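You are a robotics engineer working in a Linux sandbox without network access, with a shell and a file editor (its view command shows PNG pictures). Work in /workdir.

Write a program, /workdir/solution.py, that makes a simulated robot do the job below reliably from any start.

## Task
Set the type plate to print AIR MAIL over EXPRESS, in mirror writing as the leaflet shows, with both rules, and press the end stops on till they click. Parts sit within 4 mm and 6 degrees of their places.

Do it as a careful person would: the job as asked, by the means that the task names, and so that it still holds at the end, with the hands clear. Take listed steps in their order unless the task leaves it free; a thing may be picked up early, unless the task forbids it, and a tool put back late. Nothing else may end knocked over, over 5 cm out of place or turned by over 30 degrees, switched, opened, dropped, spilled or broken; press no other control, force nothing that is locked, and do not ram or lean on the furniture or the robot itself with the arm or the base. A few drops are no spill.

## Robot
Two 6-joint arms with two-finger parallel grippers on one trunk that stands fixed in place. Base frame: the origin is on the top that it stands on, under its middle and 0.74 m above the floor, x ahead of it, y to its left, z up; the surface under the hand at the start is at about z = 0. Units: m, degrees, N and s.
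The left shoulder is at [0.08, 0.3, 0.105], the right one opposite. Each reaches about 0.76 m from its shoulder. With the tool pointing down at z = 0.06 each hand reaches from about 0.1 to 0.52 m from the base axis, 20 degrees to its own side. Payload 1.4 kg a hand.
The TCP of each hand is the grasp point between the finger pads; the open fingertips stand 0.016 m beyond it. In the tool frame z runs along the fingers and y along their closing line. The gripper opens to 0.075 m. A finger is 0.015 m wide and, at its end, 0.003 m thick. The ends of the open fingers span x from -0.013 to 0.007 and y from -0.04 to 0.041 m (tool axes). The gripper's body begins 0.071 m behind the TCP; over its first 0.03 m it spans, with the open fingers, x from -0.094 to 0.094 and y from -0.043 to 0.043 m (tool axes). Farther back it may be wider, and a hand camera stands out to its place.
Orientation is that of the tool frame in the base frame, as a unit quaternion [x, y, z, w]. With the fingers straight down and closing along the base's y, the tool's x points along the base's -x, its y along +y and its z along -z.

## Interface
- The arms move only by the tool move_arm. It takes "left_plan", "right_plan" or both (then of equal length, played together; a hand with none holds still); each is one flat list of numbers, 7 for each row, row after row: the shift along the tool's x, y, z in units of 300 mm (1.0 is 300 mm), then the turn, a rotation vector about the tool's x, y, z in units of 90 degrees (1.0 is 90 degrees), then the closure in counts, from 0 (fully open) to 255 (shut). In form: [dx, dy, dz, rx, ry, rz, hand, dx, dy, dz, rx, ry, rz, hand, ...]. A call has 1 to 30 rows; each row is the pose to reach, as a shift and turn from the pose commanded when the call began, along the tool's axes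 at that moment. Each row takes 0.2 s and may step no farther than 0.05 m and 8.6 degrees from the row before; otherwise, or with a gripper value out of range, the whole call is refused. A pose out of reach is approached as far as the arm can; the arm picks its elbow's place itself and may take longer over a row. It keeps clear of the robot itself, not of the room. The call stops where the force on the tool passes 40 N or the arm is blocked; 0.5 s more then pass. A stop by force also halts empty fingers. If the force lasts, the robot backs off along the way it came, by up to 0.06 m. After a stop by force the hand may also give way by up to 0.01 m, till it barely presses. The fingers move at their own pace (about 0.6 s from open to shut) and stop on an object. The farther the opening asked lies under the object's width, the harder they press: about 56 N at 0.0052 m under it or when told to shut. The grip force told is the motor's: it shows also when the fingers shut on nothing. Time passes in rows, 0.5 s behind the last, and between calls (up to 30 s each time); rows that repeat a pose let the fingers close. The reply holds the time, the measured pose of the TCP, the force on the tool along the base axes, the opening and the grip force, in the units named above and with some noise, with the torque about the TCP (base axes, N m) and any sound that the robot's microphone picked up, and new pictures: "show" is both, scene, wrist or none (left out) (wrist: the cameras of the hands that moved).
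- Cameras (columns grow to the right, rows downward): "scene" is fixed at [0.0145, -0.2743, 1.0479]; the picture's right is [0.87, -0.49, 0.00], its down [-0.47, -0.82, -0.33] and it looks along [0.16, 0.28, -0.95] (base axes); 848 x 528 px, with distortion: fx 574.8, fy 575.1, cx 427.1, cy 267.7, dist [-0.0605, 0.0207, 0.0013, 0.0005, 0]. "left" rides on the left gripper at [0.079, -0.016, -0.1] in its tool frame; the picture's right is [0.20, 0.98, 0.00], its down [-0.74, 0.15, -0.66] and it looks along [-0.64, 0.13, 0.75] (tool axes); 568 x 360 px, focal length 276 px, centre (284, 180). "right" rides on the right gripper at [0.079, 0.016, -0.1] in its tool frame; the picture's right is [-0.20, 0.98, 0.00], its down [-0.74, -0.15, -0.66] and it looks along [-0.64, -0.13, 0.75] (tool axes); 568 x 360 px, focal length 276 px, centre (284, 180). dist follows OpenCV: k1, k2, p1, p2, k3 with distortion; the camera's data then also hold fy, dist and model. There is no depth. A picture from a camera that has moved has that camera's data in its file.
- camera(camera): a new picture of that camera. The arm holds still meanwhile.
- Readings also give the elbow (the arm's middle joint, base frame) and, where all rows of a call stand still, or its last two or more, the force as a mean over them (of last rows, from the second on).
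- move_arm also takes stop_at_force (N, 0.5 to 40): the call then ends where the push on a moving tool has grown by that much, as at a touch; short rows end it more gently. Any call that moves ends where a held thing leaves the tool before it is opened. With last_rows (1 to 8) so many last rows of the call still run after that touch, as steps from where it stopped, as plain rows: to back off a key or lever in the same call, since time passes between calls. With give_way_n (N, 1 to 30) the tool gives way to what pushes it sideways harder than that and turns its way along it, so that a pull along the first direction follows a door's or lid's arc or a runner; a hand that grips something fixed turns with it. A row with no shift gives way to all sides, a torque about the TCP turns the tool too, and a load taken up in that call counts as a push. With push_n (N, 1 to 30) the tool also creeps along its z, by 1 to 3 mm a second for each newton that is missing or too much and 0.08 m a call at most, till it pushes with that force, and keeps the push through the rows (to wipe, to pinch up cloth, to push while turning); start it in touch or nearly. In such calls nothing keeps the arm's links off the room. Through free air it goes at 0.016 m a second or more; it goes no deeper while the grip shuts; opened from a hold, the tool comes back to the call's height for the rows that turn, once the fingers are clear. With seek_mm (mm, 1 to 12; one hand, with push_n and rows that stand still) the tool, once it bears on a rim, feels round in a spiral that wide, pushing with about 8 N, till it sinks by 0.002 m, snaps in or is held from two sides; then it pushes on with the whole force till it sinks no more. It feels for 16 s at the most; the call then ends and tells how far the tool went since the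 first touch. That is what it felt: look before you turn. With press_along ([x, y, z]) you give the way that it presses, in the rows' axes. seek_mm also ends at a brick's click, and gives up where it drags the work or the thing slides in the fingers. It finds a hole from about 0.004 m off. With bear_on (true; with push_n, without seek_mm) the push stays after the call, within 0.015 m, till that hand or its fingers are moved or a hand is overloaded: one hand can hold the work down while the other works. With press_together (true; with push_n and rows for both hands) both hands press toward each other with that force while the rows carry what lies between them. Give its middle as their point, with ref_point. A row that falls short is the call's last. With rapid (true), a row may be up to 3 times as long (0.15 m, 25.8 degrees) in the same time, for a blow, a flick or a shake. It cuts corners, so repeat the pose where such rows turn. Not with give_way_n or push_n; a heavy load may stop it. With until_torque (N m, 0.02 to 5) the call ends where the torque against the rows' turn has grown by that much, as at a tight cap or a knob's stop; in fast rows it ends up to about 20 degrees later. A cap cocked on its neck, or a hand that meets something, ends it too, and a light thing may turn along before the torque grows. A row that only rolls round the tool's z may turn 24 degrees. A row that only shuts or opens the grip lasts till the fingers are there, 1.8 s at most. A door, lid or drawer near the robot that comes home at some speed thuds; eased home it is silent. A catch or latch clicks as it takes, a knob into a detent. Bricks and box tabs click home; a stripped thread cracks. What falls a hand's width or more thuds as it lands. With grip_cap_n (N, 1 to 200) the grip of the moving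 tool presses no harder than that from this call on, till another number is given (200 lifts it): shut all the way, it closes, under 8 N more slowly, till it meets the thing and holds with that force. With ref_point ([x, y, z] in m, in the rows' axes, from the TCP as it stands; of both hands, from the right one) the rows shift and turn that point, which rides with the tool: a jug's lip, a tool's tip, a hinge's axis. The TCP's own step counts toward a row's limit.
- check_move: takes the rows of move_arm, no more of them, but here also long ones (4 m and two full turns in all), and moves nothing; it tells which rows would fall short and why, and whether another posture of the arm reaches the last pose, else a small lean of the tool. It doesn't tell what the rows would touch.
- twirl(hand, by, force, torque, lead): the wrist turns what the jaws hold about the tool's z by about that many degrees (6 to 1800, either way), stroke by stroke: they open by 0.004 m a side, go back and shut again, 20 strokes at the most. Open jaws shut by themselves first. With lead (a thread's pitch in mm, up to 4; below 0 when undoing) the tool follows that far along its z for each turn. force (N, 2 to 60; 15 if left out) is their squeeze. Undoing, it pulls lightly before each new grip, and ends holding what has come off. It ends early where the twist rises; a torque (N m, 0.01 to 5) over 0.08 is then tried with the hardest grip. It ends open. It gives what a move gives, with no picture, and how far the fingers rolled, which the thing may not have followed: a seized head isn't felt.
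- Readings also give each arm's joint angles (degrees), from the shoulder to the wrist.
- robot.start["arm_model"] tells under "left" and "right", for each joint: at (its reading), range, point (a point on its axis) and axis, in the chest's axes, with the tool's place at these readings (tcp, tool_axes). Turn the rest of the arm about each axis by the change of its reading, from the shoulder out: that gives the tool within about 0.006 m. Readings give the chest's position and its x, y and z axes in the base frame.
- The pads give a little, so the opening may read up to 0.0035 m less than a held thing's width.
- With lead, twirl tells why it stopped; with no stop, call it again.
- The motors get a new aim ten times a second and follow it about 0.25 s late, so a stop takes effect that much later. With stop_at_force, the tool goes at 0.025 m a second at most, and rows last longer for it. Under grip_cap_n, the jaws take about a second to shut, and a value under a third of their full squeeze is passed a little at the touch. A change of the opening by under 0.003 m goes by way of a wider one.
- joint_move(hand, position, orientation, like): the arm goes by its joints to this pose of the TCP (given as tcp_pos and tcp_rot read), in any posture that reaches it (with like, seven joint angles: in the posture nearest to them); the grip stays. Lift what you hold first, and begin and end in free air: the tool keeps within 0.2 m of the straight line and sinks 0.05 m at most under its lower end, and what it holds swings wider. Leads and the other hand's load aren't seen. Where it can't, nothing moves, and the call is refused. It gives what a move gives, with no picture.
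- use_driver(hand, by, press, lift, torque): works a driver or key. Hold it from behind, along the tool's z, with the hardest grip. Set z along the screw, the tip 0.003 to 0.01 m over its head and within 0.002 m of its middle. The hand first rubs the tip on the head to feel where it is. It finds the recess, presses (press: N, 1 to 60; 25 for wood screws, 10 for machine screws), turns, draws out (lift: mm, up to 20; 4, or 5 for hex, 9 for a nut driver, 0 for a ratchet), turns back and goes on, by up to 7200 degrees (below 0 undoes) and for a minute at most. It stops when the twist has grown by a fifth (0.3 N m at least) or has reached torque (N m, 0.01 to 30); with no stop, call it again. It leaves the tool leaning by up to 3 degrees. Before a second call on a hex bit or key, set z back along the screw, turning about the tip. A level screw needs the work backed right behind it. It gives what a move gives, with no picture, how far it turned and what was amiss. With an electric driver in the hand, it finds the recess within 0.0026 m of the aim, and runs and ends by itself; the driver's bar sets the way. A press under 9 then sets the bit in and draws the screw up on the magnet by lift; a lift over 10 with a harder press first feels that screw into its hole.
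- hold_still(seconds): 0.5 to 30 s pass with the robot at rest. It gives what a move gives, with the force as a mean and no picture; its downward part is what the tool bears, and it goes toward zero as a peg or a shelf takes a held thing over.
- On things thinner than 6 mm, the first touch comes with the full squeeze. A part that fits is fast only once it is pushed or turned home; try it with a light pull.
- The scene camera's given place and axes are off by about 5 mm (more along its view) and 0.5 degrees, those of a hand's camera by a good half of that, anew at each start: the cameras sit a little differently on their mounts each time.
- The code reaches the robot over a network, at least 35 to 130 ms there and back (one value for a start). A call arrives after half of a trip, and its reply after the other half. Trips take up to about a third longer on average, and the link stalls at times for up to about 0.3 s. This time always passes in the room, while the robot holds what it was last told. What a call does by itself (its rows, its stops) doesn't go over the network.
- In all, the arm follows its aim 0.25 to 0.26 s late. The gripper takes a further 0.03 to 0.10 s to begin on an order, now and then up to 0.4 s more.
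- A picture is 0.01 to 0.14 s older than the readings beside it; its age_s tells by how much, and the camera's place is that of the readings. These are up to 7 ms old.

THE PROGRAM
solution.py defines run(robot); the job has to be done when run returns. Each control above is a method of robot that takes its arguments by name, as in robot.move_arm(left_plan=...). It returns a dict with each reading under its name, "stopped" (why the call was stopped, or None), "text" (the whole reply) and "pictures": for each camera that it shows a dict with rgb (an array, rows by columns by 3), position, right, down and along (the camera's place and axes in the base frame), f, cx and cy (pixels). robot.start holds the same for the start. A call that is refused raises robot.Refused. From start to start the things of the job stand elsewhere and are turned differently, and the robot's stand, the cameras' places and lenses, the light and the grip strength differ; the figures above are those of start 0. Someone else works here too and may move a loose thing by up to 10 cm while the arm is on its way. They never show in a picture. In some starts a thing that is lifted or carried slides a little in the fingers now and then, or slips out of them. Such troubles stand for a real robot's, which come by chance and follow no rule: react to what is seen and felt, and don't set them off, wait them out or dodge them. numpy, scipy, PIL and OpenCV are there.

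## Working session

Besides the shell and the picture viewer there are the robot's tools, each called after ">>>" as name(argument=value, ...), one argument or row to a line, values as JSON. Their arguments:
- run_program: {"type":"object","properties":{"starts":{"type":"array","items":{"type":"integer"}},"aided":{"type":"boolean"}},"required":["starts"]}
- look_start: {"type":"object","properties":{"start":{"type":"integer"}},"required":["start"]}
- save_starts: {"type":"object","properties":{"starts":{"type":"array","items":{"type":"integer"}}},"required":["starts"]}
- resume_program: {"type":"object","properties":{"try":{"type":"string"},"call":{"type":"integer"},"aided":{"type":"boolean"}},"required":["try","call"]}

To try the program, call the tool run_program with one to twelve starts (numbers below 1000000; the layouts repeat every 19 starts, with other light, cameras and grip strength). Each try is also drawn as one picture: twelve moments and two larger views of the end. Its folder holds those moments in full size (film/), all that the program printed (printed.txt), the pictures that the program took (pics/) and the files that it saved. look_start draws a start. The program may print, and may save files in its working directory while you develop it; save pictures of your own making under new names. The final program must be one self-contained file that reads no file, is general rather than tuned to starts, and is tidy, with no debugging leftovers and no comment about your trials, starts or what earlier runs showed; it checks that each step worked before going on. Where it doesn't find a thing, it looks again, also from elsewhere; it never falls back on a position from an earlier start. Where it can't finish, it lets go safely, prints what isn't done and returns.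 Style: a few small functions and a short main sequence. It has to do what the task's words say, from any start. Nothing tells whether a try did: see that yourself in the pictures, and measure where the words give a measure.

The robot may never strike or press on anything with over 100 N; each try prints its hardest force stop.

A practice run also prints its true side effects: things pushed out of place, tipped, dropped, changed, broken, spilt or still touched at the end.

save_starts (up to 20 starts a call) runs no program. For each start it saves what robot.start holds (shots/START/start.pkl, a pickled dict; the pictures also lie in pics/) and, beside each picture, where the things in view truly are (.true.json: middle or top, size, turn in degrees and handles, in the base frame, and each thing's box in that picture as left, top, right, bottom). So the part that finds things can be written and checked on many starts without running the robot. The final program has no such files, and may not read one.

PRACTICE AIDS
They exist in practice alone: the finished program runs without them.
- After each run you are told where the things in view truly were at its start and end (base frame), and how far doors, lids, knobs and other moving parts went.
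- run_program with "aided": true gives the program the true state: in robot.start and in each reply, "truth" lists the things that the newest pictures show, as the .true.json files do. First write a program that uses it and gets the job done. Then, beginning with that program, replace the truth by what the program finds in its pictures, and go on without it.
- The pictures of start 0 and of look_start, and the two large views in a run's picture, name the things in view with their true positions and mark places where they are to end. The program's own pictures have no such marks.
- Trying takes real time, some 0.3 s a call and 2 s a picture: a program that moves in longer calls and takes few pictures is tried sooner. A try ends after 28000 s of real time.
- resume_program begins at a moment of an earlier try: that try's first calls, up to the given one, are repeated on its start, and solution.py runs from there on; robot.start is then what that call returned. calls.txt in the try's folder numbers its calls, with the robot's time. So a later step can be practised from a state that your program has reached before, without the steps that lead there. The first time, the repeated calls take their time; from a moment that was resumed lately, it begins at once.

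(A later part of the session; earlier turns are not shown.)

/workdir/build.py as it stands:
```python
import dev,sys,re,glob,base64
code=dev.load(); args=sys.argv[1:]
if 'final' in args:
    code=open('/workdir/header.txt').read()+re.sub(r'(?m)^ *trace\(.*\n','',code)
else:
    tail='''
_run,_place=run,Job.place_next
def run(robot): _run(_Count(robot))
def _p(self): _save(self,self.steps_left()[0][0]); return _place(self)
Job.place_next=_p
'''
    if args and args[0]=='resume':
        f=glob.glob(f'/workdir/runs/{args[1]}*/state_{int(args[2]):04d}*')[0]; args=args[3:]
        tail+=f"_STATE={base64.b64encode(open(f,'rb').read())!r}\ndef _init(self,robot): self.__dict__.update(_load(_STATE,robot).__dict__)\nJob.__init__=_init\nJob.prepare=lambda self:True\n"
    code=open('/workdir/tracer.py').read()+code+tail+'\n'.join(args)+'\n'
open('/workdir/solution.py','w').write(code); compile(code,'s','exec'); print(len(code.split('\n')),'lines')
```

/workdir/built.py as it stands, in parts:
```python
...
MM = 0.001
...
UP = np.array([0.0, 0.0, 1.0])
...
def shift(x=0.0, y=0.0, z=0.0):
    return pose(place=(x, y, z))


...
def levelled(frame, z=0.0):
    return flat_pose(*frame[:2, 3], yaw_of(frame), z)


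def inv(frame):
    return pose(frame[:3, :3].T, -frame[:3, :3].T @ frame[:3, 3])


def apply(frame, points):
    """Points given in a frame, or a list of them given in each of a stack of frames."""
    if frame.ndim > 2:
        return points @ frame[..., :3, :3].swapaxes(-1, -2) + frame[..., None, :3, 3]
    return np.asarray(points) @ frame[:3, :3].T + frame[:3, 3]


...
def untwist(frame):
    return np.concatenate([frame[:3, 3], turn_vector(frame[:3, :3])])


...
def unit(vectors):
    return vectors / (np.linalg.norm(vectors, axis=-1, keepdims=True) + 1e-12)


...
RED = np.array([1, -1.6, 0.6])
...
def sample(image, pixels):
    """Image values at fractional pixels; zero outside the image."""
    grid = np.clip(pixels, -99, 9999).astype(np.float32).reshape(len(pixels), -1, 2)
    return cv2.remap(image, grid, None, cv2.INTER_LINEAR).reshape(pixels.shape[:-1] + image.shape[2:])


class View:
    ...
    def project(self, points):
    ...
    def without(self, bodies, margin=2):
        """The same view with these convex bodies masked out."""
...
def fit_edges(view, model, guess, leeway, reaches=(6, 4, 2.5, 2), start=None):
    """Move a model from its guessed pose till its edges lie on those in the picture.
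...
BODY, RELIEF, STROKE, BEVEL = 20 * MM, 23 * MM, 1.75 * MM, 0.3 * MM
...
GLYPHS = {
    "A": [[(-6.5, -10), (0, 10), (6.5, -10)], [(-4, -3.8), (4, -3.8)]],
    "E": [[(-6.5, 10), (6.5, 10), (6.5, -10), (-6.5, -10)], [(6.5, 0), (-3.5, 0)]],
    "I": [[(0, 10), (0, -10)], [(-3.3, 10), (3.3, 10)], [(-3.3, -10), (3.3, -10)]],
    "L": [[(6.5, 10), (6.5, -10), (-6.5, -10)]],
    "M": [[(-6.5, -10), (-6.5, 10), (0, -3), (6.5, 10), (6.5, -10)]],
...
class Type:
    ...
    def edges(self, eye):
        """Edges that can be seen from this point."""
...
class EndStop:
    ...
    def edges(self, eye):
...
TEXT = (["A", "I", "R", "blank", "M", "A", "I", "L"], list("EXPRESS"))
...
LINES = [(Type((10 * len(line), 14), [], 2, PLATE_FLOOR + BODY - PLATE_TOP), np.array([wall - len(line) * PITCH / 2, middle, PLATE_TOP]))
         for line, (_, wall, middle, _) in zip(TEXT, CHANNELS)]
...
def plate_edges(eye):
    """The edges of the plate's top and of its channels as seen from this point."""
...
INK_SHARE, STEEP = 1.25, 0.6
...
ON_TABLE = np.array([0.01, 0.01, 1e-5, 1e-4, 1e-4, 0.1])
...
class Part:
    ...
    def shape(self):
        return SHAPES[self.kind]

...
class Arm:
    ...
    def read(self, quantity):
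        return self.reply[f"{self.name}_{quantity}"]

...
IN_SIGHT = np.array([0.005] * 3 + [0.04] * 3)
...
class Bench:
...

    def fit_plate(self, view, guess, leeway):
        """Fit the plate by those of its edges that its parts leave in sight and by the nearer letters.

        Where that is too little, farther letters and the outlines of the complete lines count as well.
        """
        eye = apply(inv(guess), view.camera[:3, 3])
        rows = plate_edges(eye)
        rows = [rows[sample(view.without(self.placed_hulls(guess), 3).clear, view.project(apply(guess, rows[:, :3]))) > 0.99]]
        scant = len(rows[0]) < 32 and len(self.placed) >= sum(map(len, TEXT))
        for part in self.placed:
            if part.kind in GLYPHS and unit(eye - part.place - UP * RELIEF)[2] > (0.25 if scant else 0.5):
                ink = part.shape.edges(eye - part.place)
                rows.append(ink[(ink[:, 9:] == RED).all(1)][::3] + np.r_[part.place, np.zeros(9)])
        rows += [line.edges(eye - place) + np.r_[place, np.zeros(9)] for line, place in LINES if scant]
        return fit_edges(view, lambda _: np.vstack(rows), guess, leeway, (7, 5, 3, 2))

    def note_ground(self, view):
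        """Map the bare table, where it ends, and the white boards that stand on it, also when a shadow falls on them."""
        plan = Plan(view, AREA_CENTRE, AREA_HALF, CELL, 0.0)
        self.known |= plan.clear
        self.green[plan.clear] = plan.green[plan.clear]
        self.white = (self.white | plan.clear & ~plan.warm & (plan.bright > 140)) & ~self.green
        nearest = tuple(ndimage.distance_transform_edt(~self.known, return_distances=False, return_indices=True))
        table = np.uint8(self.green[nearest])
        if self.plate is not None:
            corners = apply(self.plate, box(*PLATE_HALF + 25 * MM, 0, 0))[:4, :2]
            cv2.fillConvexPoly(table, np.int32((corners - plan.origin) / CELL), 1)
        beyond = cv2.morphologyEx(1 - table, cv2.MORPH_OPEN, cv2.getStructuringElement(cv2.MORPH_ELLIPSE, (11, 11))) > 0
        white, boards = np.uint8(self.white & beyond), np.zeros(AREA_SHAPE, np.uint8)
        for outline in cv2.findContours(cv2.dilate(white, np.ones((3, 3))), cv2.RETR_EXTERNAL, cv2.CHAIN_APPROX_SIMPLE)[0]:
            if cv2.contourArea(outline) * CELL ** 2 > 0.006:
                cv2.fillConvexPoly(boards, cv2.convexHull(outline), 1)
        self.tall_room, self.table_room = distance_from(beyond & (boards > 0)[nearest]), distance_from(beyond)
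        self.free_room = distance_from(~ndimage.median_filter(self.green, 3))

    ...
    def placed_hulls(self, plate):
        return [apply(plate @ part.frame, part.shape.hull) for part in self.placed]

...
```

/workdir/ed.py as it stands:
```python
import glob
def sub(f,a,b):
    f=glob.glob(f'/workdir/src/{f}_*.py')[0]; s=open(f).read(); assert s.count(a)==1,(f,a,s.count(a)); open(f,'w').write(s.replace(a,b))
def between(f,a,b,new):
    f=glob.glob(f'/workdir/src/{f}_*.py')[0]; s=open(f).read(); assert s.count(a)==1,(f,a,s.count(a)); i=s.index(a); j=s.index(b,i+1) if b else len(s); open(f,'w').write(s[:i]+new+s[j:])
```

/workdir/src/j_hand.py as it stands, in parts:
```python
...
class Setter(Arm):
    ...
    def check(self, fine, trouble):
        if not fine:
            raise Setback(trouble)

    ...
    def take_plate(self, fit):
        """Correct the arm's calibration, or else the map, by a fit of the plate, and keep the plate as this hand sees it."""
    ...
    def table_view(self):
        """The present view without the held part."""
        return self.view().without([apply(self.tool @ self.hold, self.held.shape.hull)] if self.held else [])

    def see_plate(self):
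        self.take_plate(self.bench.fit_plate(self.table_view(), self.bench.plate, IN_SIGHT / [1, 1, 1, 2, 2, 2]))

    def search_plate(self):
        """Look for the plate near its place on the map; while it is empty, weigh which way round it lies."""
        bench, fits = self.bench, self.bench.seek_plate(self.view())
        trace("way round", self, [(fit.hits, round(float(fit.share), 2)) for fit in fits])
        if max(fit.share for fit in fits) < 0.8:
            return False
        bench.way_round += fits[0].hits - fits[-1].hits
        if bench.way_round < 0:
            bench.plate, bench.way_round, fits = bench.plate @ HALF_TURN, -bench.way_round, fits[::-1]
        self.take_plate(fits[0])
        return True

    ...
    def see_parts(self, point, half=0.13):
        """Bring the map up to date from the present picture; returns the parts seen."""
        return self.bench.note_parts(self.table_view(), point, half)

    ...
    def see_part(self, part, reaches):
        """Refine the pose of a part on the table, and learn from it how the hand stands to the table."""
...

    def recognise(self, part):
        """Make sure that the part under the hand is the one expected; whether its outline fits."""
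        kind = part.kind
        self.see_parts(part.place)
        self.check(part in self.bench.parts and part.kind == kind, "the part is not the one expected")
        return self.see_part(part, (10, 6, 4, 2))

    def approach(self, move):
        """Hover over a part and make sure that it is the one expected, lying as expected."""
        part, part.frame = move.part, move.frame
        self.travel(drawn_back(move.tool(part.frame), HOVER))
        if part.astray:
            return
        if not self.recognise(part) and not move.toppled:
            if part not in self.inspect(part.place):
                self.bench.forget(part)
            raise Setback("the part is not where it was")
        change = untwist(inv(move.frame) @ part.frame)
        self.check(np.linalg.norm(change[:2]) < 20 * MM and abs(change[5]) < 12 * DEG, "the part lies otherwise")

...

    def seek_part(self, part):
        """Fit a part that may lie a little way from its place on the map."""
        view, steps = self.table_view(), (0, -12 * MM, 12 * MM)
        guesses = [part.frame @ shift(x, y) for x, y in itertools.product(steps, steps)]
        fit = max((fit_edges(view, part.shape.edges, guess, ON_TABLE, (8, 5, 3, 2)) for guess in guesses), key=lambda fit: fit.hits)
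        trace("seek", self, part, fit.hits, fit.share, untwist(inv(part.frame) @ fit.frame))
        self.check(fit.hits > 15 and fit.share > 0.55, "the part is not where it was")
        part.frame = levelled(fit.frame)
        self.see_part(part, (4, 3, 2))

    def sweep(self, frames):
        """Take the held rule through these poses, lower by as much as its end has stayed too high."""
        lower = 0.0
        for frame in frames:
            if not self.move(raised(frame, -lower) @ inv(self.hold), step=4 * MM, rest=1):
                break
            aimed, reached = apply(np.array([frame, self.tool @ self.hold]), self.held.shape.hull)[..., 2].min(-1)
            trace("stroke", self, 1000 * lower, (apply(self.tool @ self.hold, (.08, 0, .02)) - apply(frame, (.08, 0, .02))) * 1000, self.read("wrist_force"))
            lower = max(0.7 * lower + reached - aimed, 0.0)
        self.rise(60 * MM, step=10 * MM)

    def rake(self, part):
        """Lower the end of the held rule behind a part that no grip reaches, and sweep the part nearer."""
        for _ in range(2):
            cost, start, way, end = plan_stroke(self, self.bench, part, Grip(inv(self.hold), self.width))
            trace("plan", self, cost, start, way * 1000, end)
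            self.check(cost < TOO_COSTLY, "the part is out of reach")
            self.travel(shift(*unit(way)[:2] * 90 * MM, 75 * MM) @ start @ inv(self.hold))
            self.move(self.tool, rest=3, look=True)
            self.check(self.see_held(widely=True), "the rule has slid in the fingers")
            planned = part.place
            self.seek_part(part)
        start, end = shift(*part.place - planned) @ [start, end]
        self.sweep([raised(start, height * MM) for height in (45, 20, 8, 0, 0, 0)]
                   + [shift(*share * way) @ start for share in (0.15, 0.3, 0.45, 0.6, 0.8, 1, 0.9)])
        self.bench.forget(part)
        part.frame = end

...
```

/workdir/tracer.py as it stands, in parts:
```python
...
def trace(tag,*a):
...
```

```bash
cd /workdir && cat > p5.py <<'EOF'
from ed import *
between('h','    def fit_plate(','    def note_ground','''    def fit_plate(self, view, guess, leeway, scant=False):
        """Fit the plate by those of its edges that its parts leave in sight and by the nearer letters.

        Where those are scant, farther letters and the outlines of the complete lines count as well.
        """
        eye = apply(inv(guess), view.camera[:3, 3])
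        rows = plate_edges(eye)
        rows = [rows[sample(view.without(self.placed_hulls(guess), 3).clear, view.project(apply(guess, rows[:, :3]))) > 0.99]]
        for part in self.placed:
            if part.kind in GLYPHS and unit(eye - part.place - UP * RELIEF)[2] > (0.25 if scant else 0.5):
                ink = part.shape.edges(eye - part.place)
                rows.append(ink[(ink[:, 9:] == RED).all(1)][::3] + np.r_[part.place, np.zeros(9)])
        if scant and len(self.placed) >= sum(map(len, TEXT)):
            rows += [line.edges(eye - place) + np.r_[place, np.zeros(9)] for line, place in LINES]
        return fit_edges(view, lambda _: np.vstack(rows), guess, leeway, (7, 5, 3, 2))

''')
between('j','    def see_plate(self):','    def search_plate','''    def see_plate(self):
        sight = self.table_view(), self.bench.plate, IN_SIGHT / [1, 1, 1, 2, 2, 2]
        fit = self.bench.fit_plate(*sight)
        self.take_plate(fit if fit.hits >= 28 else self.bench.fit_plate(*sight, scant=True))

''')
between('j','    def recognise(self, part):','    def approach','''    def seek_part(self, part):
        """Fit a part that may lie a little way from its place on the map; whether it is there."""
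        view, steps = self.table_view(), (0, -12 * MM, 12 * MM)
        guesses = [part.frame @ shift(x, y) for x, y in itertools.product(steps, steps)]
        fit = max((fit_edges(view, part.shape.edges, guess, ON_TABLE, (8, 5, 3, 2)) for guess in guesses), key=lambda fit: fit.hits)
        trace("seek", self, part, fit.hits, fit.share, untwist(inv(part.frame) @ fit.frame))
        if fit.hits >= 10 and fit.share > 0.7:
            part.frame = levelled(fit.frame)
        return fit.hits >= 10 and fit.share > 0.7

    def recognise(self, part):
        """Make sure that the part under the hand is the one expected; whether its outline fits."""
        kind = part.kind
        if unit(self.view().camera[:3, 3] - part.place)[2] < STEEP:
            self.seek_part(part)
        self.see_parts(part.place)
        self.check(part in self.bench.parts and part.kind == kind, "the part is not the one expected")
        return self.see_part(part, (10, 6, 4, 2))

''')
s=open('src/j_hand.py').read(); i=s.rindex('    def seek_part'); j=s.index('    def sweep'); open('src/j_hand.py','w').write(s[:i]+s[j:])
sub('j','''            self.seek_part(part)
        start, end''','''            self.check(self.seek_part(part) and self.see_part(part, (4, 3, 2)), "the part is not where it was")
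        start, end''')
EOF
python3 p5.py; grep -n "def seek_part" src/*.py; python3 build.py resume 055 535
```

```text
src/j_hand.py:182:    def seek_part(self, part):
2086 lines
```

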